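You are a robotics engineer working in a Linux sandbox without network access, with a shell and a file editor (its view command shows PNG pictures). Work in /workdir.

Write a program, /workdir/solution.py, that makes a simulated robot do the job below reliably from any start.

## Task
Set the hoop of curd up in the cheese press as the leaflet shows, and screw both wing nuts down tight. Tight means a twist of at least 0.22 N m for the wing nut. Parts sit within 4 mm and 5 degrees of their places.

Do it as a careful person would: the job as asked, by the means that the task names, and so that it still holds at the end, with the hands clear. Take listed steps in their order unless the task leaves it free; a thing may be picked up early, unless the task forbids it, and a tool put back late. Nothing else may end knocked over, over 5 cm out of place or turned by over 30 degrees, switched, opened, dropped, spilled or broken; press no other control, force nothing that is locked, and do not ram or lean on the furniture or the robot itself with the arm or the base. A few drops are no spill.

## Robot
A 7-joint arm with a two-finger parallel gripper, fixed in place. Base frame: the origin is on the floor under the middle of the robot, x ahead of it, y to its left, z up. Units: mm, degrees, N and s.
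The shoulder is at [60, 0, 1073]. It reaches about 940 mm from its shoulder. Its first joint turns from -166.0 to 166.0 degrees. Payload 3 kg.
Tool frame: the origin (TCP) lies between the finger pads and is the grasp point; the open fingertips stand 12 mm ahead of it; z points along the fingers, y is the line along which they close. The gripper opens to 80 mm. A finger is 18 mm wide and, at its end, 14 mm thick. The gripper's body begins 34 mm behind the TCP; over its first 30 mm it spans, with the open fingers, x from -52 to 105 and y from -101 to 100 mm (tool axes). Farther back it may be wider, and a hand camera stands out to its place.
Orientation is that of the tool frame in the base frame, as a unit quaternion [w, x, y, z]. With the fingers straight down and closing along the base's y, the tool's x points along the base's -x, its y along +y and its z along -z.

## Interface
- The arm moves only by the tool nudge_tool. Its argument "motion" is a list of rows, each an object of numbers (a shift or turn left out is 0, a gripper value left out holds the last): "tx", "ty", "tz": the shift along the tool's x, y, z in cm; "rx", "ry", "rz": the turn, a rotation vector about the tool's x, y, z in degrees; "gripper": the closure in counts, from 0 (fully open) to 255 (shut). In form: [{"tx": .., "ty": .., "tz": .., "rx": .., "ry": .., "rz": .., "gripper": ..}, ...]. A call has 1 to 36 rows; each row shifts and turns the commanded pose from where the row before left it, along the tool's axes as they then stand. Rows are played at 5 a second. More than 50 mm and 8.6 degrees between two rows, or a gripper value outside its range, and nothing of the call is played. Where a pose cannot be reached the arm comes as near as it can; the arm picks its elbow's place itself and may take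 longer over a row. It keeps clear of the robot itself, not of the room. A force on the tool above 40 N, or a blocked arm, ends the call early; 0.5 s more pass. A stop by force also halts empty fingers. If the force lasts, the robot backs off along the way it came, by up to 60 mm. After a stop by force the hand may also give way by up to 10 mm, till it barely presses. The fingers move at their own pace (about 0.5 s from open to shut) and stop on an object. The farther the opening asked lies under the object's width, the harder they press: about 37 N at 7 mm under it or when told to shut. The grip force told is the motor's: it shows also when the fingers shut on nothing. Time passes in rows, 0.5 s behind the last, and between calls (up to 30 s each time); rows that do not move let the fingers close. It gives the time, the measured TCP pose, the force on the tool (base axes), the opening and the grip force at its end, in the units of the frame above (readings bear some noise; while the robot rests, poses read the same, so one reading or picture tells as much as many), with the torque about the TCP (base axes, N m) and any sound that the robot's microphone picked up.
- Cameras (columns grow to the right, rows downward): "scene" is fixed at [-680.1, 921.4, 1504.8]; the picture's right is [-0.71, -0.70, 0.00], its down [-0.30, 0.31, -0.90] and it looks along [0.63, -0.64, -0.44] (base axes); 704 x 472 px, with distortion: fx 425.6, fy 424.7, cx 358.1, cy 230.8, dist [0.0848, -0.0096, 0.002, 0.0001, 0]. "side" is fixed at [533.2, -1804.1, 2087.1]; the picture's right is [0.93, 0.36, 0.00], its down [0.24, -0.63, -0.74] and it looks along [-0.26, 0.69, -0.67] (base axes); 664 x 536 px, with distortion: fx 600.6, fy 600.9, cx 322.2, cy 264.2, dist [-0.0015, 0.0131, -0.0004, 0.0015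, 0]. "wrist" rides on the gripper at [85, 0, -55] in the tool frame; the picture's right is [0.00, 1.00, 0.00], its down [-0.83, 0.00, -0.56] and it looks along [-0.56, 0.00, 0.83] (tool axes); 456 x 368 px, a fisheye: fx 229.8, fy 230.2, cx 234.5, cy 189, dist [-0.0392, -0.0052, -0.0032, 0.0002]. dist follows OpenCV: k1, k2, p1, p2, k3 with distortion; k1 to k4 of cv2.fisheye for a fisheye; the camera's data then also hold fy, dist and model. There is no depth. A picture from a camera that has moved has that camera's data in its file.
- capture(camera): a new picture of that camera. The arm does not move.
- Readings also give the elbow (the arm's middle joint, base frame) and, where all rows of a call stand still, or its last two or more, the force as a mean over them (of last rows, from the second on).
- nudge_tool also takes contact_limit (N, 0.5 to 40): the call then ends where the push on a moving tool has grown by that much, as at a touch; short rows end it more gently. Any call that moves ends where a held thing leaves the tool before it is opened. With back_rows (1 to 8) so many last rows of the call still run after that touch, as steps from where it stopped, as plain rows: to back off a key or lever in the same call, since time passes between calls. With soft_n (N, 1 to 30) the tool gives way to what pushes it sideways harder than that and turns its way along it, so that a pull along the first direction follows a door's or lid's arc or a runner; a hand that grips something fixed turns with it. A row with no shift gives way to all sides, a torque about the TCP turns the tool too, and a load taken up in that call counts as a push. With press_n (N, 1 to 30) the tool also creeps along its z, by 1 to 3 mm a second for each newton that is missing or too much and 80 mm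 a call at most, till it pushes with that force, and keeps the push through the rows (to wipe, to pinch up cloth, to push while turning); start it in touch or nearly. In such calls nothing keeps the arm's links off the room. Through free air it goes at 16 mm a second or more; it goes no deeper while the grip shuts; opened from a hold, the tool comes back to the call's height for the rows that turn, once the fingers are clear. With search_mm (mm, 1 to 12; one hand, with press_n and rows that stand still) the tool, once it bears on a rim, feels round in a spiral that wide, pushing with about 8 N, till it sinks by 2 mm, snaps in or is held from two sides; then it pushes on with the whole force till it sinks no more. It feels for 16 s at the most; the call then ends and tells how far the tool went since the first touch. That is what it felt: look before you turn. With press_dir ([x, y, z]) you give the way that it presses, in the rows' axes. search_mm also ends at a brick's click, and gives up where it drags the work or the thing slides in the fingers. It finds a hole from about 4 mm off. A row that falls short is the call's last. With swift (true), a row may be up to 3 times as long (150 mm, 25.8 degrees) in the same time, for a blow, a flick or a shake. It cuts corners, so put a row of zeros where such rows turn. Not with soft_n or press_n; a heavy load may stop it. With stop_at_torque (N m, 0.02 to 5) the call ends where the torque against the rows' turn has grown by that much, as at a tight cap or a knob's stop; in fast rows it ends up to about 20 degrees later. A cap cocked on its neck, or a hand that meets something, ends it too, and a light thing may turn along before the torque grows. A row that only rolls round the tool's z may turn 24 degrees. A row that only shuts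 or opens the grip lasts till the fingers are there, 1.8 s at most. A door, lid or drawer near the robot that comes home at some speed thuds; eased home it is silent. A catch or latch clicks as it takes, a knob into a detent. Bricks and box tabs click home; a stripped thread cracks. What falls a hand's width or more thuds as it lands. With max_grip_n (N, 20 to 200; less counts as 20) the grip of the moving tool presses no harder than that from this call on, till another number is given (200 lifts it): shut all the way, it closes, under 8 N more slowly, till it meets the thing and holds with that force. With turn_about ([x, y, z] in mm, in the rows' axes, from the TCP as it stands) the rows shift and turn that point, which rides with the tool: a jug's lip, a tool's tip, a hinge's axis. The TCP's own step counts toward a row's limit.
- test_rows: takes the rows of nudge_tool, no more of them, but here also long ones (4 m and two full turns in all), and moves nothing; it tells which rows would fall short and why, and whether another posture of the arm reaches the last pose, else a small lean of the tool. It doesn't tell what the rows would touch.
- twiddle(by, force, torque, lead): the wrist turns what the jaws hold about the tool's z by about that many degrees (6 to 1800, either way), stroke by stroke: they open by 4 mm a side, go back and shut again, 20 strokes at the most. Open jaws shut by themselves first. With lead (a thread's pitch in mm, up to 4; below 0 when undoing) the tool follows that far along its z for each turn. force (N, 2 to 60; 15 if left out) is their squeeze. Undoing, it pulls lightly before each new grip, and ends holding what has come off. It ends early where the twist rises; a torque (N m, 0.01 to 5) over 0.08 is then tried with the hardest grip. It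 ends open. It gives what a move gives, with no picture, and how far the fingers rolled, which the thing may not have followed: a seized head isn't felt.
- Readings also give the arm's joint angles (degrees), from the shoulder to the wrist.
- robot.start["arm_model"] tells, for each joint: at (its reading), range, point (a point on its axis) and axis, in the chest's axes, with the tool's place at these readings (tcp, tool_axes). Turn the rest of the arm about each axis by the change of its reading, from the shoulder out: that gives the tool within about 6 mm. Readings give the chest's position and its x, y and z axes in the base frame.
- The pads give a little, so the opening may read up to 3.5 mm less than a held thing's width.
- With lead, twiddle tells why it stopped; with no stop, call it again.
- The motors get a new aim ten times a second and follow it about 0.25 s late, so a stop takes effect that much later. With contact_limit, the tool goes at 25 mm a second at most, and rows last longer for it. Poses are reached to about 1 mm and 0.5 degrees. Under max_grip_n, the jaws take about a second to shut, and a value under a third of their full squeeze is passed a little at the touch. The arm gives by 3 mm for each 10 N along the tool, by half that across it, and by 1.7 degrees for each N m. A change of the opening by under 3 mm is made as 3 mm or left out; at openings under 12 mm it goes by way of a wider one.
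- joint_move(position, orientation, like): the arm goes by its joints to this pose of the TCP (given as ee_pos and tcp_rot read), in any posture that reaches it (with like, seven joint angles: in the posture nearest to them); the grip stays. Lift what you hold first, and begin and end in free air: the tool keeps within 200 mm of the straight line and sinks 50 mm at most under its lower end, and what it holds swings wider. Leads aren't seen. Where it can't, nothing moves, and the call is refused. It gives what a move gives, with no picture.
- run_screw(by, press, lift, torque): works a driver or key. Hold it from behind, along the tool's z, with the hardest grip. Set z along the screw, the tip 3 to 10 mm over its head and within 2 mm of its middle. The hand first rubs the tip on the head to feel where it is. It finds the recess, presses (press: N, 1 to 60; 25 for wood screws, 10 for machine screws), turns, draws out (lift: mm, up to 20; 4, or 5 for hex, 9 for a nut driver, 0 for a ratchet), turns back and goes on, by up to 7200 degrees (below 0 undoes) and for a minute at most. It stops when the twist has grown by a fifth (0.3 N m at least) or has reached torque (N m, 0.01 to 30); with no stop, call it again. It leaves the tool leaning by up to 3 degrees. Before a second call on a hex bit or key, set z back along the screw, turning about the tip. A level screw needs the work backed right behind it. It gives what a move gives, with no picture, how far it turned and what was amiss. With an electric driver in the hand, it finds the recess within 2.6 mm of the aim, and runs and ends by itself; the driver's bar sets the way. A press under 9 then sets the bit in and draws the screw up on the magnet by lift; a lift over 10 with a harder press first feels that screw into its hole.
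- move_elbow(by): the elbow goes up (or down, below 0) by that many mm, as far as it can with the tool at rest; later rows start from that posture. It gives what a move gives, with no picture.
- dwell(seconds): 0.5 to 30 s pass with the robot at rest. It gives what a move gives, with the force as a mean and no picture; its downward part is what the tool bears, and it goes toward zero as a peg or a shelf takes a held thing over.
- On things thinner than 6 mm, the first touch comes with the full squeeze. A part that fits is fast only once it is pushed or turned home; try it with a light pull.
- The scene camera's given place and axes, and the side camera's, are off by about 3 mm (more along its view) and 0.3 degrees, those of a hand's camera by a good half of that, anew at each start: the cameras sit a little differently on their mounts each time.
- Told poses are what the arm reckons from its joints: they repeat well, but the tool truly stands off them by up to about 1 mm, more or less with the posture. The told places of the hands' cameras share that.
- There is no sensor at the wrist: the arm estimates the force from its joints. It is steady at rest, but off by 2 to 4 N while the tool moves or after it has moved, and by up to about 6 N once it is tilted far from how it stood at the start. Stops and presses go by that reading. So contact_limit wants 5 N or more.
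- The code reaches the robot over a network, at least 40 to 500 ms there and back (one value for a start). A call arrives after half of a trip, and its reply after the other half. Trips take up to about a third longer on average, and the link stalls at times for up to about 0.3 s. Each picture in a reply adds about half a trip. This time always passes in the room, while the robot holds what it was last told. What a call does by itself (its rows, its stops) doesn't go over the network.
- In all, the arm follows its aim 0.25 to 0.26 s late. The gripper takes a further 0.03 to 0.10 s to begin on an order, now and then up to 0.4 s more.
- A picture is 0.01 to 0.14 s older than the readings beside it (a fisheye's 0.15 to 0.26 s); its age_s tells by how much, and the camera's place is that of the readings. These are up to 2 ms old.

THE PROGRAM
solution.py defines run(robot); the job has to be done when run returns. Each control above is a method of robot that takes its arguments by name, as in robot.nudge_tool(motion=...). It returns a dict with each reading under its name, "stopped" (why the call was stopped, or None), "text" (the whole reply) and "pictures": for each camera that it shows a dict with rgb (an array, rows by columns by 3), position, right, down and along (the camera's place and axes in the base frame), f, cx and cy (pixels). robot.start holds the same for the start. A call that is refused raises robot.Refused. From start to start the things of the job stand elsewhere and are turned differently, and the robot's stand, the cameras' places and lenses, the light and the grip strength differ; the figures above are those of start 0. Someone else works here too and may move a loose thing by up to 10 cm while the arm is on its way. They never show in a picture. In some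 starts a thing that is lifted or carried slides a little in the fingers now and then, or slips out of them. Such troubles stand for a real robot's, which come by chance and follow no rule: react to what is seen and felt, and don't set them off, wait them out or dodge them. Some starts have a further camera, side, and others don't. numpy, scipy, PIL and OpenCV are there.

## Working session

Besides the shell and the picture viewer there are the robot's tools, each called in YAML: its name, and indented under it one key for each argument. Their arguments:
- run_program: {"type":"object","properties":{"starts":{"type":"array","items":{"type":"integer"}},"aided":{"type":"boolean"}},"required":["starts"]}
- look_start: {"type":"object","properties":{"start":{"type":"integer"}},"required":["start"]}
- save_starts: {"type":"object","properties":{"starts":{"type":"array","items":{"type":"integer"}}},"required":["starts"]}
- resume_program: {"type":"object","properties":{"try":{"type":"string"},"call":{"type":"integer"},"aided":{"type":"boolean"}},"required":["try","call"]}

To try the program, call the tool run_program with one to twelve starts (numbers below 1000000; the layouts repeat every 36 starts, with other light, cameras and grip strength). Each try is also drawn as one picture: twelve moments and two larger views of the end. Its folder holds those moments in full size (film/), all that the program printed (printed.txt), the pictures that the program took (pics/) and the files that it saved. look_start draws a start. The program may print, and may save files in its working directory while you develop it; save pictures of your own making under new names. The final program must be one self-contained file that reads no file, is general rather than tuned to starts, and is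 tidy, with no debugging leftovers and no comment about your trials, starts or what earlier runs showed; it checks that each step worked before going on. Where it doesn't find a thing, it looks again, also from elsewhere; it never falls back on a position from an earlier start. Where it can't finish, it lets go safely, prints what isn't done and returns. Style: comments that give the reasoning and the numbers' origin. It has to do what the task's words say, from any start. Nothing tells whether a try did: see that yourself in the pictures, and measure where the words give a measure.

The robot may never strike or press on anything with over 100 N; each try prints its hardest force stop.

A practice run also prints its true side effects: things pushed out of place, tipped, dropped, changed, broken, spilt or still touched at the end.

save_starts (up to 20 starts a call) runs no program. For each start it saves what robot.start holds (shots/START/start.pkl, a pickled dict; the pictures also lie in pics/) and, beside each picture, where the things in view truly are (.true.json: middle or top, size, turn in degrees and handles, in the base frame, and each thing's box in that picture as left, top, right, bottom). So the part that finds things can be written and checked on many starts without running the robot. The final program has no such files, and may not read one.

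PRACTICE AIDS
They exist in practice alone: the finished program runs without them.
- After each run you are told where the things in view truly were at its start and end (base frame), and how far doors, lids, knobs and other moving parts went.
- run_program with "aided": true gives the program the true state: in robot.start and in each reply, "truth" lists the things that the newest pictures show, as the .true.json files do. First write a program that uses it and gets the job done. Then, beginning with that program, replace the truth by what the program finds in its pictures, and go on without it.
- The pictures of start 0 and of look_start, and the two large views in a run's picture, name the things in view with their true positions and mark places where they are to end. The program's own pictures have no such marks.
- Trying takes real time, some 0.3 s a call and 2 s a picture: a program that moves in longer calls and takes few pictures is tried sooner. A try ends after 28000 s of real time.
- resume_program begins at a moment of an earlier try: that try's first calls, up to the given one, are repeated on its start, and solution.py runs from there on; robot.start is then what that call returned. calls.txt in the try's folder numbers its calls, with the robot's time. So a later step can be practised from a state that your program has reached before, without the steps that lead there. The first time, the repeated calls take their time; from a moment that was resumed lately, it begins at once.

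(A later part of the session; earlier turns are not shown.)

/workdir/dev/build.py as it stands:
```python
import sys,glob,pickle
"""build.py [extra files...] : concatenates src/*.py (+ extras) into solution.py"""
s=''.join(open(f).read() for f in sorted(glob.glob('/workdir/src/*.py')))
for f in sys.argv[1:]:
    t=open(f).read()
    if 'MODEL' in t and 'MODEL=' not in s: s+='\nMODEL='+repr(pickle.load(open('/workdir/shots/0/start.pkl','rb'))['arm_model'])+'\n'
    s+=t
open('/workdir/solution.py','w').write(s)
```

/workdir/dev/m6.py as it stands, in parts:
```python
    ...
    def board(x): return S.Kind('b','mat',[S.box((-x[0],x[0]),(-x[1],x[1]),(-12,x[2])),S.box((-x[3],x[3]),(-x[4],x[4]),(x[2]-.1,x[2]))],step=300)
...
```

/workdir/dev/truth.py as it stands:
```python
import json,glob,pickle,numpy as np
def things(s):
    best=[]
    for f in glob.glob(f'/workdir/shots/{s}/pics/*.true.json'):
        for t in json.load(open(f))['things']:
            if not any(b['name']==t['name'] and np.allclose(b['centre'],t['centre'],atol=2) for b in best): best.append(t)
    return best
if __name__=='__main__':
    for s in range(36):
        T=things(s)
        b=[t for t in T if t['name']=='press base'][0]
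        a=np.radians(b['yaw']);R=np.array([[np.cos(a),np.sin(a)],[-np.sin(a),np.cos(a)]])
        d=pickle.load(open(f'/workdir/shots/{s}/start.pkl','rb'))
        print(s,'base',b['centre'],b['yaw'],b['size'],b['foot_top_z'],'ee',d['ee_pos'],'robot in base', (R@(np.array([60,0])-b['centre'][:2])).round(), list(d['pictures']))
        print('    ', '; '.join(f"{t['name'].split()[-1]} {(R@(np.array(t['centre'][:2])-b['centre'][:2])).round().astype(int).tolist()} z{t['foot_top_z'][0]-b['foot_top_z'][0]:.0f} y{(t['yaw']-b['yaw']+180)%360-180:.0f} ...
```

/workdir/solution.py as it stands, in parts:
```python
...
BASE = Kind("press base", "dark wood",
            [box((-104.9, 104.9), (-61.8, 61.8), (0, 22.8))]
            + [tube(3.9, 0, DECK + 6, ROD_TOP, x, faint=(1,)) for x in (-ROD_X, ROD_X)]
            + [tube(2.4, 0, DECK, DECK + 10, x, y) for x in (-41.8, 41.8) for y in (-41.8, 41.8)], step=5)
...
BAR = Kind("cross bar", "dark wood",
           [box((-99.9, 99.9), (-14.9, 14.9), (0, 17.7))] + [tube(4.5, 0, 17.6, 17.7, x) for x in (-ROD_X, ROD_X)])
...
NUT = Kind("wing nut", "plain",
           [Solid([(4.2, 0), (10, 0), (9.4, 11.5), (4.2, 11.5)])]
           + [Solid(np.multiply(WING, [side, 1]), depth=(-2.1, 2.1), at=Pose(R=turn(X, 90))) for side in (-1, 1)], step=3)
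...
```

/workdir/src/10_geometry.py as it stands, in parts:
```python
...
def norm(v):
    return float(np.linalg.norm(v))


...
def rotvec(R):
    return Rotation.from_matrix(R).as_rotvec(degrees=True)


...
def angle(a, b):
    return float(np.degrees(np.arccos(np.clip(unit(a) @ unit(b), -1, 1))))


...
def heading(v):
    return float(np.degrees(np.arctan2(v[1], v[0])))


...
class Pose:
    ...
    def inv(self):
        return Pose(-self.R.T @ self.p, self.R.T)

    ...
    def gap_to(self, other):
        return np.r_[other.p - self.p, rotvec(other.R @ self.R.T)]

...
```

```bash
cd /workdir && cat src/80_job.py; cat dev/fake.py
```

```text
# ---------------------------------------------------------------- the job

TOUCH = 6           # N; the force reading is off by up to 4 N while the arm moves
PITCH = 1.25        # mm per turn of the rods' M8 thread
FREE_RUN = 1980     # degrees; a nut meets its collar after 6.5 mm, or 1870 degrees, and binds 290 later
TIGHT = 0.42        # N m as read: the 0.22 asked, and the reading is off by up to 0.17


class Job:
    def __init__(self, robot):
        self.arm = Arm(robot)
        self.scene = Scene(robot, self.arm)
        self.held = self.grip = None    # the part in the hand, in the tool's axes, and how it is held
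        self.done = []

    # ------------------------------------------------------------ choosing

    def seat(self, step):
        kind, x, z, entry, host = step
        pose = self.scene.base.pose @ Pose((x, 0, z))
        for thing in self.scene.stack:
            if thing.kind is host:
                pose = pose + level(thing.pose.p - pose.p)
        return Seat(kind, pose, entry - z)

    def rests(self, thing, rest):
        """Seats on free spots of the mat, near the robot, for a part tilted so."""
        scene, R = self.scene, spin(0, rest)
        spots = scene.board.pose @ grid(steps(240, 40), [-100, -65], [0])
        free = scene.room(thing).tree.query(spots + Z * 20)[0] - thing.kind.radius
        order = np.argsort(np.linalg.norm(spots - self.arm.chain.shoulder, axis=1) - 6 * np.minimum(free, 45))
        return [Seat(thing.kind, scene.finder.lay(thing.kind, R, spots[i]).pose, in_press=False) for i in order[:2] if free[i] > 8]

    def carry_plan(self, room, q, start, grip, held, seat, repose=False):
        """The tool's pose at the seat and the steps that lead to the hover over it, or None."""
        body, plans = Body(grip.width, held), []
        for cost, tool in seat.options(room, grip, held.pose, start)[:10]:
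            plan = room.posture(tool) and room.plan(q, start, [seat.legs(tool)[0], tool], body, repose)
            if plan and room.trace(plan[1], between(tool, seat.legs(tool)[1], mm=20)) is not None:
                plans.append((plan[1][6], tool, plan[0]))
                # A nut has to be turned a good way before the first change of grip.
                if held.kind is not NUT or plan[1][6] < -20:
                    break
        return min(plans, key=lambda p: p[0])[1:] if plans else None

    def holds(self, thing, room, shifting):
        """(grip, opening, pose to look from, pose to grip at) for the ways to take a part, roughly the best first."""
        now, ranked = self.arm.aim, []
        for grip in grips(thing.kind):
            R = thing.pose.R @ grip.tool.R
            if R[2, 2] < -0.4 and abs(R[2, 1]) < 0.35 and (shifting or grip.cost < SHIFT_ONLY):
                turned = np.degrees(np.arccos(np.clip((np.sum(R * now.R) - 1) / 2, -1, 1)))
                ranked.append((grip.cost + 0.08 * np.degrees(np.arccos(-R[2, 2].clip(-1, 1))) + 0.025 * turned
                               + 2 * (turned > 12), grip))
        ranked.sort(key=lambda r: r[0])
        waiting = []
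        for cost, grip in ranked + [(np.inf, None)]:
            while waiting and waiting[0][0] <= cost:
                yield waiting.pop(0)[1]
            tool = grip and thing.pose @ grip.tool
            for extra, gap, back in () if not (grip and room.chain.reaches(tool)) else (
                    (0, grip.width + 17, -tool.axis), (1, grip.width + 17, Z), (3, grip.width + 9, -tool.axis), (4, grip.width + 9, Z)):
                legs = [tool + back * 55, tool]
                clear = room.clear(legs[::-1], Body(gap))
                if clear >= 0:
                    strain = 0.05 * max(0, room.chain.stretch(tool) - 680)
                    waiting.append((cost + extra + strain + 1.2 * max(0, 3.5 - clear), (grip, gap, *legs)))
                    waiting.sort(key=lambda w: w[0])
                    break

    def choose(self, thing, seats):
        """A way to take the part that also lets the hand set it into one of the seats: (hold, seat, steps) or None."""
        room, rest = self.scene.room(), self.scene.room(thing)
        usable, planned = {}, 0
        for hold in self.holds(thing, room, not all(s.in_press for s in seats)):
            grip, gap, before, tool = hold
            held = Thing(thing.kind, grip.tool.inv())
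            if grip.family not in usable:
                usable[grip.family] = [s for s in seats if any(rest.posture(t) for _, t in s.options(rest, grip, held.pose, tool))]
            lifted = self.lifted(rest, tool)
            if usable[grip.family] and rest.clear([tool, lifted], Body(grip.width)) >= 0 and room.posture(tool):
                plan = room.plan(self.arm.q, self.arm.aim, [before, tool, lifted], Body(min(gap, self.arm.gap)))
                for seat in usable[grip.family] if plan else ():
                    if self.carry_plan(rest, plan[1], lifted, grip, held, seat, planned > 3):
                        return hold, seat, plan[0]
                planned += 1
                if planned > 12:
                    break
        return None

    @staticmethod
    def lifted(room, tool):
        """40 mm up, which clears the pegs; at full stretch it draws in toward the shoulder on the way."""
        return room.rise(tool, tool.p[2] + 40)[-1]

    def decide(self, things, step):
        """(part, hold, seat, steps): straight into the press if that can be done, else to a better place on the mat."""
        for rest in (None, 0, 90):
            for thing in things:
                choice = self.choose(thing, [self.seat(step)] if rest is None else self.rests(thing, rest)) \
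                    if rest != 90 or thing.tilt > 45 else None
                if choice:
                    return (thing, *choice)
        raise Trouble(f"no way to grip the {step[0].name}")

    # ------------------------------------------------------------ taking and setting down

    def pick(self, step):
        """Take a part for this step, and tell where it is to go."""
        arm, scene, seen = self.arm, self.scene, None
        for _ in range(7):
            things = [seen] if seen else sorted(scene.wanted(step[0]), key=lambda t: t.tilt > 45)
            if not things:
                raise Trouble(f"the {step[0].name} isn't in sight")
            thing, (grip, gap, before, tool), seat, plan = self.decide(things, step)
            near = arm.aim.gap_to(before)
            if gap < arm.gap - 3:
                arm.jaws(gap)
            arm.travel(plan)
            if gap > arm.gap + 3:
                arm.jaws(gap)
            if thing is seen and norm(near[:3]) < 25 and norm(near[3:]) < 25:
                break
            seen = scene.relocate(thing, scene.look())
        else:
            raise Trouble(f"the {step[0].name} isn't where it was seen")
        self.approach(tool)
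        arm.jaws(0)
        scene.loose.remove(thing)
        self.held, self.grip = Thing(thing.kind, arm.tool.inv() @ thing.pose), grip
        self.check_grip(gap)
        if not arm.line(self.lifted(scene.room(), arm.aim), mm=10):
            self.check_grip(gap)
            raise Trouble(f"stopped while lifting: {arm.stopped}")
        self.check_grip(gap)
        return seat

    def approach(self, tool):
        """Go to a grip with open jaws, ready to stop at a touch."""
        arm, start = self.arm, self.arm.aim
        for _ in range(2):      # a stop in free air is the force reading's noise, so try once more
            if arm.line(tool, mm=5, contact_limit=TOUCH):
                return arm.settle(tool, 0.8, 1.0)
            if norm(arm.tool.p - tool.p) < 3:       # a fingertip on the table
                return arm.line(arm.aim + Z * 0.8)
        arm.line(start)
        raise Trouble("the fingers met something on their way to a grip")

    def check_grip(self, gap=None):
        """The opening reads up to 3.5 mm under the width of what is held, and 0 on nothing."""
        if not max(self.grip.width - 4, 1.0) < self.arm.gap < self.grip.width + 3:
            name, self.held = self.held.kind.name, None
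            self.arm.jaws(gap or self.grip.release)
            raise Trouble(f"the {name} isn't in the fingers")

    def line_up(self, step, seat):
        """Carry the part to the hover over its seat and centre it by sight. Returns the tool's pose at the seat."""
        arm, scene, tool = self.arm, self.scene, None
        for _ in range(5):
            room = scene.room()
            if tool is None or room.clear([tool, seat.legs(tool)[0]], Body(self.grip.width)) < -1.5:
                choice = self.carry_plan(room, arm.q, arm.aim, self.grip, self.held, seat) \
                    or self.carry_plan(room, arm.q, arm.aim, self.grip, self.held, seat, True)
                if not choice:
                    raise Trouble(f"no way to bring the {seat.kind.name} to its place")
                tool = choice[0]
                try:
                    arm.travel(choice[1])
                finally:
                    self.check_grip()
            else:
                arm.line(seat.legs(tool)[0])
                self.check_grip()
            view = scene.look()
            thing, score = scene.sight_held(view, self.held)
            if score > LIKELY:
                self.held.pose = view.tool.inv() @ thing.pose
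            if seat.in_press:
                if not scene.sight_press([view], [thing]):
                    raise Trouble("the press isn't where it was")
                seat = self.seat(step)
            now = view.tool @ self.held.pose
            turns = (0, 180) if seat.kind is BAR and seat.in_press else [heading(self.flat_turn(now.R @ seat.pose.R.T))]
            tool = min((seat.turned(a) @ self.held.pose.inv() for a in turns), key=lambda t: norm(view.tool.gap_to(t)[3:]))
            off = view.tool.gap_to(seat.legs(tool)[0])
            if norm(off[:3]) < 5 and norm(off[3:]) < 4 or not seat.in_press:
                return tool, seat
        raise Trouble(f"the {seat.kind.name} doesn't keep still in the fingers")

    @staticmethod
    def flat_turn(R):
        """Where the x axis points after the part of a rotation that goes about the vertical."""
        return swing(R[:, 2], Z) @ R[:, 0]

    def lower(self, tool, seat):
        """Lower the part till it bears. True if that is at the height of its seat."""
        arm = self.arm
        if seat.in_press:
            arm.line(tool + Z * (seat.depth + 4))
            arm.settle(tool + Z * (seat.depth + 4), 0.3, 0.2 if seat.kind is BAR else 0.5)
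        searched = False
        for limit in (TOUCH, TOUCH, TOUCH + 3, TOUCH + 4):
            arm.line(arm.aim + Z * (tool.p[2] - 4 - arm.tool.p[2]), mm=3, contact_limit=limit)
            self.check_grip()
            over = arm.tool.p[2] - tool.p[2]
            if over < (min(3.0, 0.5 * seat.depth) if seat.in_press else 5):
                return True
            if abs(over - seat.depth) < 4.5 and seat.in_press and not searched:
                searched = True
                arm.play([arm.aim] * 2, press_n=TOUCH, search_mm=4, press_dir=(arm.aim.R.T @ -Z).tolist())
        return False

    def set_down(self, step, seat):
        """Bring the held part to rest in a seat. The hand still holds it."""
        for _ in range(3):
            tool, seat = self.line_up(step, seat)
            if self.lower(tool, seat):
                return seat
            self.arm.line(self.arm.aim + Z * (seat.legs(tool)[0].p[2] - self.arm.aim.p[2]), mm=8)
        raise Trouble(f"the {seat.kind.name} doesn't go into its place")

    def let_go(self, seat):
        """Open the hand and draw it back. Returns the part where it was left."""
        arm = self.arm
        thing = Thing(seat.kind, arm.tool @ self.held.pose)
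        thing.pose = Pose(level(thing.pose.p) + Z * seat.pose.p[2], swing(thing.pose.axis, seat.pose.axis) @ thing.pose.R) \
            if seat.in_press else thing.pose
        self.held = None
        arm.line(arm.aim + Z * 0.7)     # so that the pads don't drag on it
        arm.jaws(self.grip.release)
        arm.line(seat.legs(arm.aim)[1], mm=10)
        return thing

    def verify(self, step, thing):
        """Look at a part that was left in the press, and enter it there if it sits right."""
        scene = self.scene
        view = scene.look()
        scene.sight_press([view], [thing])
        score = scene.sight_seated(view, thing)
        off = thing.pose.p - scene.base.pose @ (step[1], 0, step[2])
        if score < LIKELY or norm(off[:2]) > 3.8 or abs(off[2]) > 3.5 or thing.tilt > (15 if thing.kind is NUT else 4):
            if score > 0.35:
                scene.loose.append(thing)
            raise Trouble(f"the {thing.kind.name} doesn't sit right")
        scene.stack.append(thing)

    def put_in(self, step):
        """One step of the leaflet; a part that can't go straight in is first set down on the mat."""
        for _ in range(4):
            seat = self.set_down(step, self.pick(step))
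            if not seat.in_press:
                self.scene.loose.append(self.let_go(seat))
            elif step[0] is NUT:
                return self.start_nut(step, seat)
            else:
                return self.verify(step, self.let_go(seat))
        raise Trouble(f"the {step[0].name} stays out of reach")

    # ------------------------------------------------------------ the nuts

    def grip_nut(self, nut):
        """Take a nut that stands on a rod by its hub, from above."""
        arm, scene = self.arm, self.scene
        for looked in (False, True):
            rod = scene.base.pose @ (np.sign((scene.base.pose.inv() @ nut.pose.p)[0]) * ROD_X, 0, ROD_TOP)
            upright = Pose(level(rod) + Z * nut.pose.p[2], spin(2, heading(nut.pose.R[:, 0])))
            room = scene.room(nut)
            tools = [upright @ Pose(R=spin(2, a)) @ HUB_GRIP for a in (0, 180)]
            plans = [(plan[1][6], tool, plan[0]) for tool in tools
                     for plan in [scene.room().plan(arm.q, arm.aim, [tool + Z * 40, tool], Body(arm.gap))] if plan]
            if not plans or room.clear([tools[0]], Body(58)) < 0:
                raise Trouble("no way to a nut on its rod")
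            _, tool, plan = min(plans, key=lambda p: norm(arm.aim.gap_to(p[1])[3:]) if looked else abs(p[0] + 100))
            arm.travel(plan)
            if not looked:
                arm.jaws(58)
                view = scene.look()
                scene.sight_press([view])
                if scene.sight_seated(view, nut) < LIKELY:
                    scene.stack.remove(nut)
                    raise Trouble("a nut isn't on its rod")
        self.approach(tool)
        arm.settle(tool)
        arm.jaws(0)

    def wind(self, degrees, step, limit):
        """Turn the held nut, in half turns with a change of grip between. Tells how far, if the twist stopped it."""
        arm, turned = self.arm, 0.0
        while turned < degrees - 1:
            if arm.q[6] > 45:   # the wrist's last joint ends at 119 degrees; at 58 mm the jaws pass the wings
                back = arm.roll(-180, 22.5)
                if not arm.play([58] + back + [back[-1], 0]) or not 15 < arm.gap < 30:
                    raise Trouble("the hand lost the nut")
            stroke, before = min(degrees - turned, 36 * step, 70 - arm.q[6]), arm.tool
            if not arm.play(arm.roll(stroke, step, PITCH * stroke / 360), stop_at_torque=limit):
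                return turned + max(0.0, -heading(self.flat_turn(arm.tool.R @ before.R.T)))
            turned += stroke
        return None

    def leave_nut(self, nut):
        arm = self.arm
        nut.pose = arm.tool @ HUB_GRIP.inv()
        arm.jaws(58)
        arm.line(arm.aim + Z * 40, mm=10)
        view = self.scene.look()
        self.scene.sight_press([view])
        return self.scene.sight_seated(view, nut)

    def start_nut(self, step, seat):
        """Run a nut that bears on a rod's end down to its collar. It is tightened when both are on."""
        arm, scene = self.arm, self.scene
        if angle(arm.tool.axis, -Z) < 3 and self.grip.width < 25 and norm(self.held.pose.p[:2]) < 2 and arm.q[6] < 10:
            nut, self.held = Thing(NUT, arm.tool @ self.held.pose), None
            scene.stack.append(nut)
        else:
            nut = self.let_go(seat)
            self.verify(step, nut)
            self.grip_nut(nut)
        try:
            # 2.5 turns sink it by 3.1 mm, which the camera can tell from not at all.
            for _ in range(3):
                self.wind(900, 22.5, 0.3)
                seen = self.leave_nut(nut)
                if seen < LIKELY:
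                    raise Trouble("the nut has come off its rod")
                sunk = step[2] - (scene.base.pose.inv() @ nut.pose.p)[2]
                self.grip_nut(nut)
                if sunk > 1.5:
                    self.wind(FREE_RUN - 900, 22.5, 0.3)
                    return self.leave_nut(nut)
            raise Trouble("the nut doesn't take the thread")
        except Trouble:
            scene.stack = [t for t in scene.stack if t is not nut]
            raise

    def tighten(self, nut):
        """Turn a nut slowly till the twist reads tight. Tells how far it was turned.

        The hub slips in the pads from 0.12 N m on, and after 42 degrees the wings bear on the fingers. The
        nut binds hard, and from 0.55 N m the press would turn on the mat; hence the small last steps."""
        arm, turned = self.arm, 0.0
        self.grip_nut(nut)
        while turned < 1500:
            stopped_at = self.wind(360, 2.0, 0.3)
            turned += 360 if stopped_at is None else stopped_at
            for _ in range(0 if stopped_at is None else 8):
                arm.rest()
                if arm.torque[2] >= TIGHT:
                    self.leave_nut(nut)
                    return turned
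                arm.play(arm.roll(0.6, 0.6))
        self.leave_nut(nut)
        raise Trouble("a nut doesn't bind")

    # ------------------------------------------------------------ the whole

    def free_hand(self):
        """After trouble: set down what is held, open the jaws and rise."""
        arm = self.arm
        for rest in (0, 90):
            for seat in self.rests(self.held, rest) if self.held else ():
                try:
                    if self.held:
                        self.scene.loose.append(self.let_go(self.set_down(None, seat)))
                except Trouble:
                    pass
        if not self.held:
            if 10 < arm.gap < 30 and arm.reply["grasp_force"] > 10:     # still on a nut's hub
                arm.jaws(58)
            arm.line(arm.aim + arm.aim.axis * -30, mm=5, contact_limit=TOUCH + 4)

    def attempt(self, name, action, *arguments):
        for tries_left in range(5, -1, -1):
            try:
                result = action(*arguments)
                self.done.append(name)
                return result
            except Trouble as trouble:
                print(f"{name}: {trouble}")
                self.free_hand()
                if self.held or not tries_left:
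                    raise
                in_press = [t for t in self.scene.loose if t.pose.p[2] > self.scene.base.pose.p[2] + 20]
                self.scene.survey()
                self.scene.loose += in_press

    def work(self):
        self.scene.begin()
        for step in STEPS:
            self.attempt(step[0].name, self.put_in, step)
        # The bar rocks on the block, so both nuts bind together. One that turned on a good way after
        # the other was tightened may have shifted the stack, so then the other is tried again.
        nuts = [t for t in self.scene.stack if t.kind is NUT][::-1]
        for i in range(4):
            if self.attempt("tightening", self.tighten, nuts[i % 2]) < 90 and i > 0:
                break

    def stand_clear(self):
        arm = self.arm
        if self.scene.base and not self.held:
            room, body = self.scene.room(), Body(arm.gap)
            plan = room.plan(arm.q, arm.aim, [room.hub(arm.aim, body) + Z * 30], body)
            if plan:
                arm.travel(plan[0])


def run(robot):
    job = Job(robot)
    try:
        job.work()
    except (Trouble, robot.Refused) as trouble:
        left = ([step[0].name for step in STEPS] + ["tightening"] * 2)[len(job.done):]
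        print(f"Stopped: {trouble}. Not done: {', '.join(left)}.")
    try:
        job.stand_clear()
    except (Trouble, robot.Refused) as trouble:
        print(f"The hand couldn't move away: {trouble}.")
# kinematic stand-in with the truth as vision: tests the planning on a layout.  fake.py N [N...]
from vis import *
class Fake:
    class Refused(Exception): pass
    def __init__(s,n):
        s.start=world.start(n); a=S.Arm(s); s.chain=a.chain; s.T=a.tool; s.q=a.q; s.gap=80; s.t=0; s.tq=0
    def rep(s,stop=None):
        x,y,z,w=S.Rotation.from_matrix(s.T.R).as_quat()
        return {'ee_pos':s.T.p,'tcp_rot':[w,x,y,z],'joint angles':s.q,'finger_gap':s.gap,'wrist_force':[0,0,0],'ft_torque':[0,0,.5],'stopped':stop,'text':'','time_s':round(s.t,1),'grasp_force':0}
    def nudge_tool(s,motion,**k):
        assert 0<len(motion)<=36
        for r in motion:
            p=np.array([r.get(c,0)*10 for c in('tx','ty','tz')]);v=np.array([r.get(c,0) for c in('rx','ry','rz')]); assert S.norm(p)<=50 and (S.norm(v)<=8.6 or S.norm(v[:2])<1e-6),(p,v)
            s.T=s.T@S.Pose(p,S.from_rotvec(v)); q=s.chain.follow(s.q,s.T); assert q is not None,('unreachable',s.q); s.q=q; s.t+=.2
            if 'gripper' in r: s.gap=80*(1-r['gripper']/255) if r['gripper']<255 else s.width(); s.t+=.4
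            if k.get('stop_at_torque') and abs(v[2])<3: return s.rep('torque')
        s.t+=.7
        return s.rep()
    def joint_move(s,position,orientation,like):
        s.q=np.array(like); s.T=s.chain.forward(s.q)[0]; s.t+=4; s.log.append('JM'); return s.rep()
    def dwell(s,seconds): s.t+=seconds; return s.rep()
def test(n):
    r=Fake(n); job=S.Job(r); sc=job.scene; b,P=world.layout(S,n); r.log=[]
    for t in P:
        if t.kind is S.NUT and t.tilt>50:
            m=t.middle; R=t.pose.R@S.turn(S.Z,-15); t.pose=S.Pose(m-R@t.kind.middle,R)
    def begin():
        sc.board=b; sc.base=[t for t in P if t.kind is S.BASE][0]; sc.finder=S.Finder.__new__(S.Finder); sc.finder.board=b
        assert len(sc.overview())==3; sc.loose=[t for t in P if t is not sc.base]
        for t in sc.loose:
            if t.tilt<1 or t.tilt>50: t.pose=sc.finder.lay(t.kind,t.pose.R if t.tilt>50 or t.kind in(S.NUT,S.BAR) else np.eye(3),t.middle).pose
    sc.begin=begin; sc.look=lambda:types.SimpleNamespace(tool=job.arm.tool); sc.relocate=lambda t,v:t; sc.sight_press=lambda *a:True
    sc.sight_held=lambda v,h:(S.Thing(h.kind,v.tool@h.pose),1); sc.sight_seated=lambda v,t:1
    def fail(): raise SystemError
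    sc.survey=fail; last=[0]; d0=job.decide
    def decide(*a):
        t0=time.time(); c=d0(*a); g=c[1][0]; last[0]=g.width; lean=S.angle(c[1][3].axis,-S.Z); dt=time.time()-t0
        tag=f"{c[0].kind.name.split()[-1][:4]}{'' if c[0].tilt<45 else '_L'}{'' if c[2].in_press else '>MAT'}:{lean:.0f}/{S.angle(g.tool.axis,-S.Z):.0f}"+(f'[{dt:.0f}s]' if dt>2.5 else '')
        if (lean>13 or dt>2.5 or not c[2].in_press) and tag not in r.log[-1:]: r.log.append(tag)
        return c
    job.decide=decide; r.width=lambda:last[0] if not any(t.kind is S.NUT and S.norm(t.pose.p-r.T.p)<30 for t in sc.stack) else 19
    t0=time.time(); res='ok'
    try: job.work(); job.stand_clear()
    except SystemError: res='FAILED'
    except AssertionError as e: res=f'ASSERT {e} {job.done[-1:]}'
    print(n,res,f'sim{r.t:.0f} cpu{time.time()-t0:.0f}',' '.join(r.log),flush=True)
for n in sys.argv[1:]: test(int(n))
```

```bash
cd /workdir && cat dev/vis.py; cat dev/world.py; ls runs | tail -20; ls runs/013_start38 runs/013_start38/pics | head -40
```

```text
import sys,time,glob,pickle,os; sys.path[:0]=['/workdir','/workdir/dev']
import numpy as np, cv2, types
np.set_printoptions(precision=2,suppress=True,linewidth=200)
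S=types.ModuleType('S'); exec(compile(''.join(open(f).read() for f in sorted(glob.glob('/workdir/src/*.py'))),'src','exec'),S.__dict__)
import world
def load(f,mount=None):
    d=pickle.load(open(f,'rb')); v=S.View(d['pictures']['wrist'],S.Pose(d['ee'],d['R']),d['gap'],mount or S.Pose()); v.name=f.split('/')[-1][:-4]; v.truth=d.get('truth'); return v
def truths(v): return [world.convert(S,t) for t in v.truth if t['name'] in world.NAMES]
def draw(v,things,others=(),size=300,whole=False,dots=True,pad=8):
    pts=np.vstack([v.project((v.bare() if t.kind is S.FINGER else v).outline(t,[o for o in list(things)+list(others) if o is not t],2.0)[0]) for t in things])
    if whole or not len(pts): c=np.array([228,184]);h=228
    else: c=((pts.min(0)+pts.max(0))/2).astype(int); h=int(max(np.ptp(pts,axis=0))/2+pad)
    z=size/(2*h); M=np.array([[z,0,-(c[0]-h)*z],[0,z,-(c[1]-h)*z]])
    im=cv2.warpAffine(np.ascontiguousarray(v.lens['rgb'][...,::-1]),M,(size,size),flags=cv2.INTER_CUBIC)
    for u in (pts@M[:,:2].T+M[:,2]) if dots else []: cv2.circle(im,(int(u[0]*8),int(u[1]*8)),6,(0,255,0),-1,cv2.LINE_AA,3)
    return im
def label(im,s): cv2.putText(im,s,(3,12),0,.42,(0,0,0),3); cv2.putText(im,s,(3,12),0,.42,(0,255,255),1); return im
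def sheet(ims,name='a',w=6):
    ims=list(ims)
    while len(ims)%w: ims.append(ims[0]*0)
    cv2.imwrite(f'/workdir/view/{name}.png',np.vstack([np.hstack(ims[i:i+w]) for i in range(0,len(ims),w)]))
def mvec(m): return np.r_[m.p,S.rotvec(m.R)]
def mounter(p=None,spread=(1.5,1.5,2,.25,.25,.25)): return S.Mover([S.Thing(S.FINGER,p or S.Pose())],spread,centre=np.zeros(3))
"""True layouts as Things (needs the solution's namespace as S)."""
import json,glob,pickle,numpy as np
from truth import things
NAMES={'press base':'BASE','drip pan':'PAN','drain cup':'CUP','cheese hoop':'HOOP','follower disc':'FOLLOWER','pusher block':'BLOCK','cross bar':'BAR','press spring':'SPRING','brass collar':'COLLAR','wing nut':'NUT'}
def convert(S,t):
    k=getattr(S,NAMES[t['name']]); c=np.array(t['centre'],float); R=S.turn(S.Z,t['yaw'])
    if t['tilt']>60:
        R=R@(S.turn(S.X,90))
    elif t['tilt']>2 and 'handles' in t:
        R=S.turn(np.cross(S.Z,S.level(np.array(t['handles'][0])-c)+1e-3),t['tilt'])@R
    elif t['tilt']<=2: c[2]=t['foot_top_z'][0]+k.height/2
    return S.Thing(k,S.Pose(c-R@k.middle,R))
def layout(S,s):
    T=things(s%36); parts=[convert(S,t) for t in T if t['name'] in NAMES]
    c=sorted([t.pose.p for t in parts if t.kind is S.COLLAR],key=lambda p:p[0]*.0-p[1]); yaw=-90 if s%36==24 else -45
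    board=S.Pose([*((c[0]+c[1])/2)[:2],752],S.turn(S.Z,yaw))@S.Pose((-177.5,35,0))
    for t in parts:     # a follower on the board's edge leans away from the board
        if t.kind is S.FOLLOWER and t.tilt>2:
            q=board.inv()@t.middle; out=np.array([np.sign(q[0])*(abs(q[0])>300),np.sign(q[1])*(abs(q[1])>120),0.])
            m=t.middle; R=S.turn(np.cross(S.Z,board.R@out),t.tilt); t.pose=S.Pose(m-R@t.kind.middle,R)
    return S.Thing(S.BOARD,board),parts
def start(s): return pickle.load(open(f'/workdir/shots/{s}/start.pkl','rb'))
003_start3
004_start3
005_start0
006_start0
007_start0
008_start0
009_start0
010_start0
011_start0
012_start0
013_start38
013_start47
013_start57
013_start60
013_start64
013_start69
runs/013_start38:
calls.txt
cl0_nut.pkl
cl1_block.pkl
cl2_nut.pkl
cl3_spring.pkl
cl4_spring.pkl
cl5_pan.pkl
film
film.png
pics
printed.txt
solution.py
start.pkl
sv0.pkl
sv1.pkl
sv2.pkl

runs/013_start38/pics:
000_scene.json
000_scene.png
000_side.json
000_side.png
000_wrist.json
000_wrist.png
003_wrist.json
003_wrist.png
007_wrist.json
007_wrist.png
010_wrist.json
010_wrist.png
015_wrist.json
015_wrist.png
020_wrist.json
020_wrist.png
024_wrist.json
024_wrist.png
029_wrist.json
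029_wrist.png
034_wrist.json
```

```bash
cd /workdir && cat > dev/log.py <<'EOF'


# ---- DEV LOGGING (not part of the solution)
import pickle, time, traceback, sys
_NAMES={'press base':'BASE','drip pan':'PAN','drain cup':'CUP','cheese hoop':'HOOP','follower disc':'FOLLOWER','pusher block':'BLOCK','cross bar':'BAR','press spring':'SPRING','brass collar':'COLLAR','wing nut':'NUT'}
_L={'f':None,'n':0,'t':0,'truth':None,'looks':0,'job':None}
np.set_printoptions(precision=1,suppress=True,linewidth=200)
def _log(*a):
    if _L['f'] is None: _L['f']=open('log.txt','w')
    print(f"[{_L['n']:4d} {_L['t']:6.1f}]",*a,file=_L['f'],flush=True)
def _dump(t): return None if t is None else (t.kind.name,t.pose.p.copy(),t.pose.R.copy())
def _state(sc): return dict(board=_dump(sc.board),base=_dump(sc.base),stack=[_dump(t) for t in sc.stack],loose=[_dump(t) for t in sc.loose],mount=(sc.mount.p.copy(),sc.mount.R.copy()))
def _err(t):
    if t is None: return 'None'
    c=[x for x in _L['truth'] or [] if globals().get(_NAMES.get(x['name'],'')) is t.kind]
    s=f"{t.kind.name} tilt{t.tilt:.1f}"
    if not c: return s+f' at{t.middle}'
    ref=t.middle if t.kind is not BASE else t.pose@(0,0,110)
    x=min(c,key=lambda x:norm(np.array(x['centre'])-ref)); d=ref-np.array(x['centre'])
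    s+=f"/{x['tilt']} err{d}"
    if t.kind in(BASE,BAR,NUT) and t.tilt<45: s+=f" dyaw{(heading(t.pose.R[:,0])-x['yaw']+90)%180-90:.1f}"
    return s
class _Spy:
    def __init__(s,r): s.r=r; s.start=r.start; s.Refused=r.Refused
    def __getattr__(s,k):
        f=getattr(s.r,k)
        def g(**a):
            _L['n']+=1; rep=f(**a); _L['t']=rep.get('time_s',_L['t'])
            if k=='capture':
                _L['truth']=rep.get('truth'); _L['pic']=rep['pictures']
            elif rep.get('stopped') or 'search_mm' in a or k in('joint_move','move_elbow','twiddle'):
                _log('  ',k,{x:y for x,y in a.items() if x not in('motion','position','orientation','like','press_dir')},'STOP',str(rep.get('stopped'))[:150],'F',rep['wrist_force'],'T',rep['ft_torque'],'gap',rep['finger_gap'],'q',np.round(rep['joint angles']))
            return rep
        return g
def _wrap(cls,name,show,before=None):
    f=getattr(cls,name)
    def g(self,*a,**k):
        t0=time.process_time()
        if before: before(self,a)
        try: r=f(self,*a,**k)
        except Trouble as e: _log(name,'TROUBLE',e); raise
        dt=time.process_time()-t0
        try: s=show(self,a,r)
        except Exception: s='logerr '+traceback.format_exc()
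        if s is not None: _log(name,s,f'cpu{dt:.1f}' if dt>1.5 else '')
        return r
    setattr(cls,name,g)
def _look(sc,a,v):
    job=_L['job']; pic={k:x for k,x in v.lens.items() if k!='rgb'}
    pickle.dump(dict(lens=pic,png=cv2.imencode('.png',np.ascontiguousarray(v.lens['rgb']))[1],ee=v.tool.p,R=v.tool.R,gap=v.gap,truth=_L['truth'],state=_state(sc),held=_dump(job.held),q=sc.arm.q,caller=sys._getframe(2).f_code.co_name),open(f"L{_L['n']:04d}.pkl",'wb'))
_wrap(Scene,'look',_look)
_wrap(Scene,'begin',lambda s,a,r:f"mount {np.r_[s.mount.p,rotvec(s.mount.R)*10]} base {_err(s.base)}\n     "+'\n     '.join(_err(t) for t in s.loose))
_wrap(Scene,'survey',lambda s,a,r:'\n     '+'\n     '.join(_err(t) for t in s.loose))
_wrap(Scene,'relocate',lambda s,a,r:_err(r)+('' if r is None else f' moved {norm(r.middle-a[0].middle):.1f}'))
_wrap(Scene,'sight_press',lambda s,a,r:f'{r} {_err(s.base)}')
_wrap(Scene,'sight_held',lambda s,a,r:f'score {r[1]:.2f} {_err(r[0])} slid {a[1].pose.gap_to(a[0].tool.inv()@r[0].pose)}')
_wrap(Scene,'sight_seated',lambda s,a,r:f'score {r:.2f} {_err(a[1])} in press {s.base.pose.inv()@a[1].pose.p}')
_wrap(Job,'decide',lambda s,a,r:f"{r[0].kind.name} tilt{r[0].tilt:.0f} at{(s.scene.board.pose.inv()@r[0].middle)} lean{angle(r[1][3].axis,-Z):.0f} pitch{angle(r[1][0].tool.axis,-Z):.0f} cost{r[1][0].cost:.1f} gap{r[1][1]:.0f} press={r[2].in_press} steps{len(r[3])}")
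_wrap(Job,'pick',lambda s,a,r:f'gap {s.arm.gap} F{s.arm.force}')
_wrap(Job,'lower',lambda s,a,r:f'{r} off {a[0].gap_to(s.arm.tool)} F{s.arm.force} gap {s.arm.gap} q{np.round(s.arm.q)}')
_wrap(Job,'wind',lambda s,a,r:f'{a} -> {r} T{s.arm.torque.tolist()} F{s.arm.force} gap {s.arm.gap} q7 {s.arm.q[6]}')
_wrap(Job,'tighten',lambda s,a,r:f'{r}')
_wrap(Job,'put_in',lambda s,a,r:f'==== done {a[0][0].name}',lambda s,a:pickle.dump(dict(_state(s.scene),done=list(s.done),aim=(s.arm.aim.p,s.arm.aim.R)),open(f"S{_L['n']:04d}.pkl",'wb')))
_wrap(Arm,'rest',lambda s,a,r:f'T{s.torque.tolist()}' if sys._getframe(2).f_code.co_name=='tighten' else None)
_init=Job.__init__
def _i(s,r): _L['job']=s; _init(s,r)
Job.__init__=_i
_run=run
def run(robot):
    try: _run(_Spy(robot))
    except Exception: _log(traceback.format_exc()); print(traceback.format_exc()[-600:])
    _log('END cpu',time.process_time())
EOF
python3 dev/build.py dev/log.py && python3 -c "import solution"
```

```text
(no output)
```

run_program:
  starts: [36,37,40,41]
  aided: true

```text
start 36: the program ran to its end; ended at 1159 s after 622 calls; force stops 0; side effects: none; picture: runs/014_start36/film.png
truly, at the start (base frame, mm): press base middle [449.0, 484.0, 862.0], turned -45.0 degrees; drip pan middle [346.0, 636.0, 760.0], turned -45.0 degrees; drain cup middle [227.0, 504.0, 766.0], turned -26.0 degrees; cheese hoop middle [187.0, 651.0, 797.0], turned 125.0 degrees; follower disc middle [675.0, 322.0, 772.0], turned -45.0 degrees; pusher block middle [647.0, 226.0, 770.0], turned 116.0 degrees; cross bar middle [378.0, 357.0, 761.0], turned -45.0 degrees; press spring middle [593.0, 467.0, 767.0], turned 100.0 degrees; brass collar middle [502.0, 325.0, 768.0], turned -45.0 degrees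; press spring middle [565.0, 251.0, 767.0], turned -48.0 degrees; brass collar middle [541.0, 286.0, 768.0], turned -45.0 degrees; wing nut middle [767.0, 289.0, 752.0], turned 159.0 degrees; wing nut middle [624.0, 147.0, 752.0], turned 88.0 degrees; parts board middle [421.0, 456.0, 755.0], turned -45.0 degrees; leaflet middle [579.0, 681.0, 873.0], turned -42.0 degrees
truly, at the end (base frame, mm): press base middle [449.0, 484.0, 862.0], turned -45.0 degrees; drip pan middle [450.0, 483.0, 785.0], turned -44.0 degrees; drain cup middle [227.0, 504.0, 766.0], turned -26.0 degrees; cheese hoop middle [187.0, 651.0, 797.0], turned 125.0 degrees; follower disc middle [675.0, 322.0, 772.0], turned -45.0 degrees; pusher block middle [647.0, 226.0, 770.0], turned 116.0 degrees; cross bar middle [378.0, 357.0, 761.0], turned -45.0 degrees; press spring middle [572.0, 384.0, 767.0], turned 98.0 degrees; brass collar middle [502.0, 325.0, 768.0], turned -45.0 degrees; press spring middle [565.0, 251.0, 767.0], turned -48.0 degrees; brass collar middle [541.0, 286.0, 768.0], turned -45.0 degrees; wing nut middle [767.0, 289.0, 752.0], turned 159.0 degrees; wing nut middle [624.0, 147.0, 752.0], turned 88.0 degrees; parts board middle [421.0, 456.0, 755.0], turned -45.0 degrees
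drip pan: the drip pan doesn't sit right
drip pan: the drip pan isn't where it was seen
drip pan: the drip pan isn't where it was seen
drip pan: the drip pan isn't where it was seen
drip pan: the drip pan isn't where it was seen
drip pan: the drip pan isn't where it was seen
Stopped: the drip pan isn't where it was seen. Not done: drip pan, drain cup, hoop, follower, pusher block, cross bar, spring, spring, collar, collar, wing nut, wing nut, tightening, tightening.

start 37: the program ran to its end; ended at 1247 s after 613 calls; force stops 0; side effects: none; picture: runs/014_start37/film.png
truly, at the start (base frame, mm): press base middle [661.0, 414.0, 862.0], turned -45.0 degrees; drip pan middle [508.0, 606.0, 760.0], turned 28.0 degrees; drain cup middle [474.0, 453.0, 766.0], turned -45.0 degrees; cheese hoop middle [341.0, 535.0, 797.0], turned 129.0 degrees; follower disc middle [887.0, 251.0, 772.0], turned -45.0 degrees; pusher block middle [810.0, 160.0, 770.0], turned 35.0 degrees; cross bar middle [580.0, 306.0, 761.0], turned 126.0 degrees; press spring middle [636.0, 175.0, 767.0], turned -45.0 degrees; brass collar middle [714.0, 255.0, 768.0], turned -45.0 degrees; press spring middle [883.0, 114.0, 755.0], turned 139.0 degrees; brass collar middle [753.0, 216.0, 768.0], turned -45.0 degrees; wing nut middle [837.0, 72.0, 752.0], turned -128.0 degrees; wing nut middle [791.0, 88.0, 764.0], turned -127.0 degrees
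truly, at the end (base frame, mm): press base middle [661.0, 414.0, 862.0], turned -45.0 degrees; drip pan middle [659.0, 413.0, 785.0], turned -19.0 degrees; drain cup middle [474.0, 453.0, 766.0], turned -45.0 degrees; cheese hoop middle [341.0, 535.0, 797.0], turned 129.0 degrees; follower disc middle [887.0, 251.0, 772.0], turned -45.0 degrees; pusher block middle [810.0, 160.0, 770.0], turned 35.0 degrees; cross bar middle [580.0, 306.0, 761.0], turned 126.0 degrees; press spring middle [636.0, 175.0, 767.0], turned -45.0 degrees; brass collar middle [714.0, 255.0, 768.0], turned -45.0 degrees; press spring middle [883.0, 114.0, 755.0], turned 139.0 degrees; brass collar middle [753.0, 216.0, 768.0], turned -45.0 degrees; wing nut middle [837.0, 72.0, 752.0], turned -128.0 degrees; wing nut middle [791.0, 88.0, 764.0], turned -127.0 degrees; parts board middle [633.0, 386.0, 755.0], turned -45.0 degrees
drip pan: the drip pan doesn't sit right
drip pan: the drip pan isn't where it was seen
drip pan: the drip pan isn't where it was seen
drip pan: the drip pan isn't where it was seen
drip pan: the drip pan isn't where it was seen
drip pan: the drip pan isn't where it was seen
Stopped: the drip pan isn't where it was seen. Not done: drip pan, drain cup, hoop, follower, pusher block, cross bar, spring, spring, collar, collar, wing nut, wing nut, tightening, tightening.

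start 40: the program ran to its end; ended at 199 s after 100 calls; force stops 0; side effects: none; picture: runs/014_start40/film.png
truly, at the start (base frame, mm): press base middle [378.0, 626.0, 862.0], turned -45.0 degrees; drip pan middle [275.0, 778.0, 760.0], turned -45.0 degrees; drain cup middle [181.0, 612.0, 766.0], turned 42.0 degrees; cheese hoop middle [106.0, 751.0, 797.0], turned -146.0 degrees; follower disc middle [589.0, 317.0, 766.0], turned 37.0 degrees; pusher block middle [510.0, 476.0, 770.0], turned -66.0 degrees; cross bar middle [307.0, 499.0, 761.0], turned -45.0 degrees; press spring middle [420.0, 337.0, 767.0], turned -167.0 degrees; brass collar middle [431.0, 467.0, 768.0], turned -45.0 degrees; press spring middle [662.0, 407.0, 755.0], turned -177.0 degrees; brass collar middle [470.0, 428.0, 768.0], turned -45.0 degrees; wing nut middle [561.0, 543.0, 764.0], turned -132.0 degrees; wing nut middle [477.0, 329.0, 764.0], turned -45.0 degrees; parts board middle [350.0, 598.0, 755.0], turned -45.0 degrees
truly, at the end (base frame, mm): press base middle [378.0, 626.0, 862.0], turned -45.0 degrees; drip pan middle [378.0, 626.0, 785.0], turned -45.0 degrees; drain cup middle [181.0, 612.0, 766.0], turned 42.0 degrees; cheese hoop middle [106.0, 751.0, 797.0], turned -146.0 degrees; follower disc middle [589.0, 317.0, 766.0], turned 37.0 degrees; pusher block middle [510.0, 476.0, 770.0], turned -66.0 degrees; cross bar middle [307.0, 499.0, 761.0], turned -45.0 degrees; press spring middle [420.0, 337.0, 767.0], turned -167.0 degrees; brass collar middle [431.0, 467.0, 768.0], turned -45.0 degrees; press spring middle [662.0, 407.0, 755.0], turned -177.0 degrees; brass collar middle [470.0, 428.0, 768.0], turned -45.0 degrees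; wing nut middle [561.0, 543.0, 764.0], turned -132.0 degrees; wing nut middle [477.0, 329.0, 764.0], turned -45.0 degrees; parts board middle [350.0, 598.0, 755.0], turned -45.0 degrees
drip pan: the drip pan doesn't sit right
drip pan: no way to grip the drip pan
drip pan: no way to grip the drip pan
drip pan: no way to grip the drip pan
drip pan: no way to grip the drip pan
drip pan: no way to grip the drip pan
Stopped: no way to grip the drip pan. Not done: drip pan, drain cup, hoop, follower, pusher block, cross bar, spring, spring, collar, collar, wing nut, wing nut, tightening, tightening.

start 41: the program ran to its end; ended at 975 s after 575 calls; force stops 0; side effects: none; picture: runs/014_start41/film.png
truly, at the start (base frame, mm): press base middle [484.0, 378.0, 862.0], turned -45.0 degrees; drip pan middle [382.0, 530.0, 760.0], turned -45.0 degrees; drain cup middle [297.0, 417.0, 766.0], turned -45.0 degrees; cheese hoop middle [268.0, 610.0, 797.0], turned 150.0 degrees; follower disc middle [767.0, 160.0, 767.0], turned 35.0 degrees; pusher block middle [627.0, 101.0, 770.0], turned -17.0 degrees; cross bar middle [411.0, 276.0, 761.0], turned -62.0 degrees; press spring middle [663.0, 337.0, 767.0], turned -90.0 degrees; brass collar middle [537.0, 219.0, 768.0], turned -45.0 degrees; press spring middle [741.0, 252.0, 767.0], turned 132.0 degrees; brass collar middle [576.0, 181.0, 768.0], turned -45.0 degrees; wing nut middle [647.0, 12.0, 752.0], turned -117.0 degrees; wing nut middle [551.0, 150.0, 764.0], turned 123.0 degrees; parts board middle [456.0, 350.0, 755.0], turned -45.0 degrees
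truly, at the end (base frame, mm): press base middle [484.0, 378.0, 862.0], turned -45.0 degrees; drip pan middle [483.0, 378.0, 785.0], turned -28.0 degrees; drain cup middle [297.0, 417.0, 766.0], turned -45.0 degrees; cheese hoop middle [268.0, 610.0, 797.0], turned 150.0 degrees; follower disc middle [767.0, 160.0, 767.0], turned 35.0 degrees; pusher block middle [627.0, 101.0, 770.0], turned -17.0 degrees; cross bar middle [411.0, 276.0, 761.0], turned -62.0 degrees; press spring middle [663.0, 337.0, 767.0], turned -90.0 degrees; brass collar middle [537.0, 219.0, 768.0], turned -45.0 degrees; press spring middle [741.0, 252.0, 767.0], turned 132.0 degrees; brass collar middle [576.0, 181.0, 768.0], turned -45.0 degrees; wing nut middle [647.0, 12.0, 752.0], turned -117.0 degrees; wing nut middle [551.0, 150.0, 764.0], turned 123.0 degrees; parts board middle [456.0, 350.0, 755.0], turned -45.0 degrees
drip pan: the drip pan doesn't sit right
drip pan: no way to grip the drip pan
drip pan: the drip pan isn't where it was seen
drip pan: the drip pan isn't where it was seen
drip pan: the drip pan isn't where it was seen
drip pan: the drip pan isn't where it was seen
Stopped: the drip pan isn't where it was seen. Not done: drip pan, drain cup, hoop, follower, pusher block, cross bar, spring, spring, collar, collar, wing nut, wing nut, tightening, tightening.
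```

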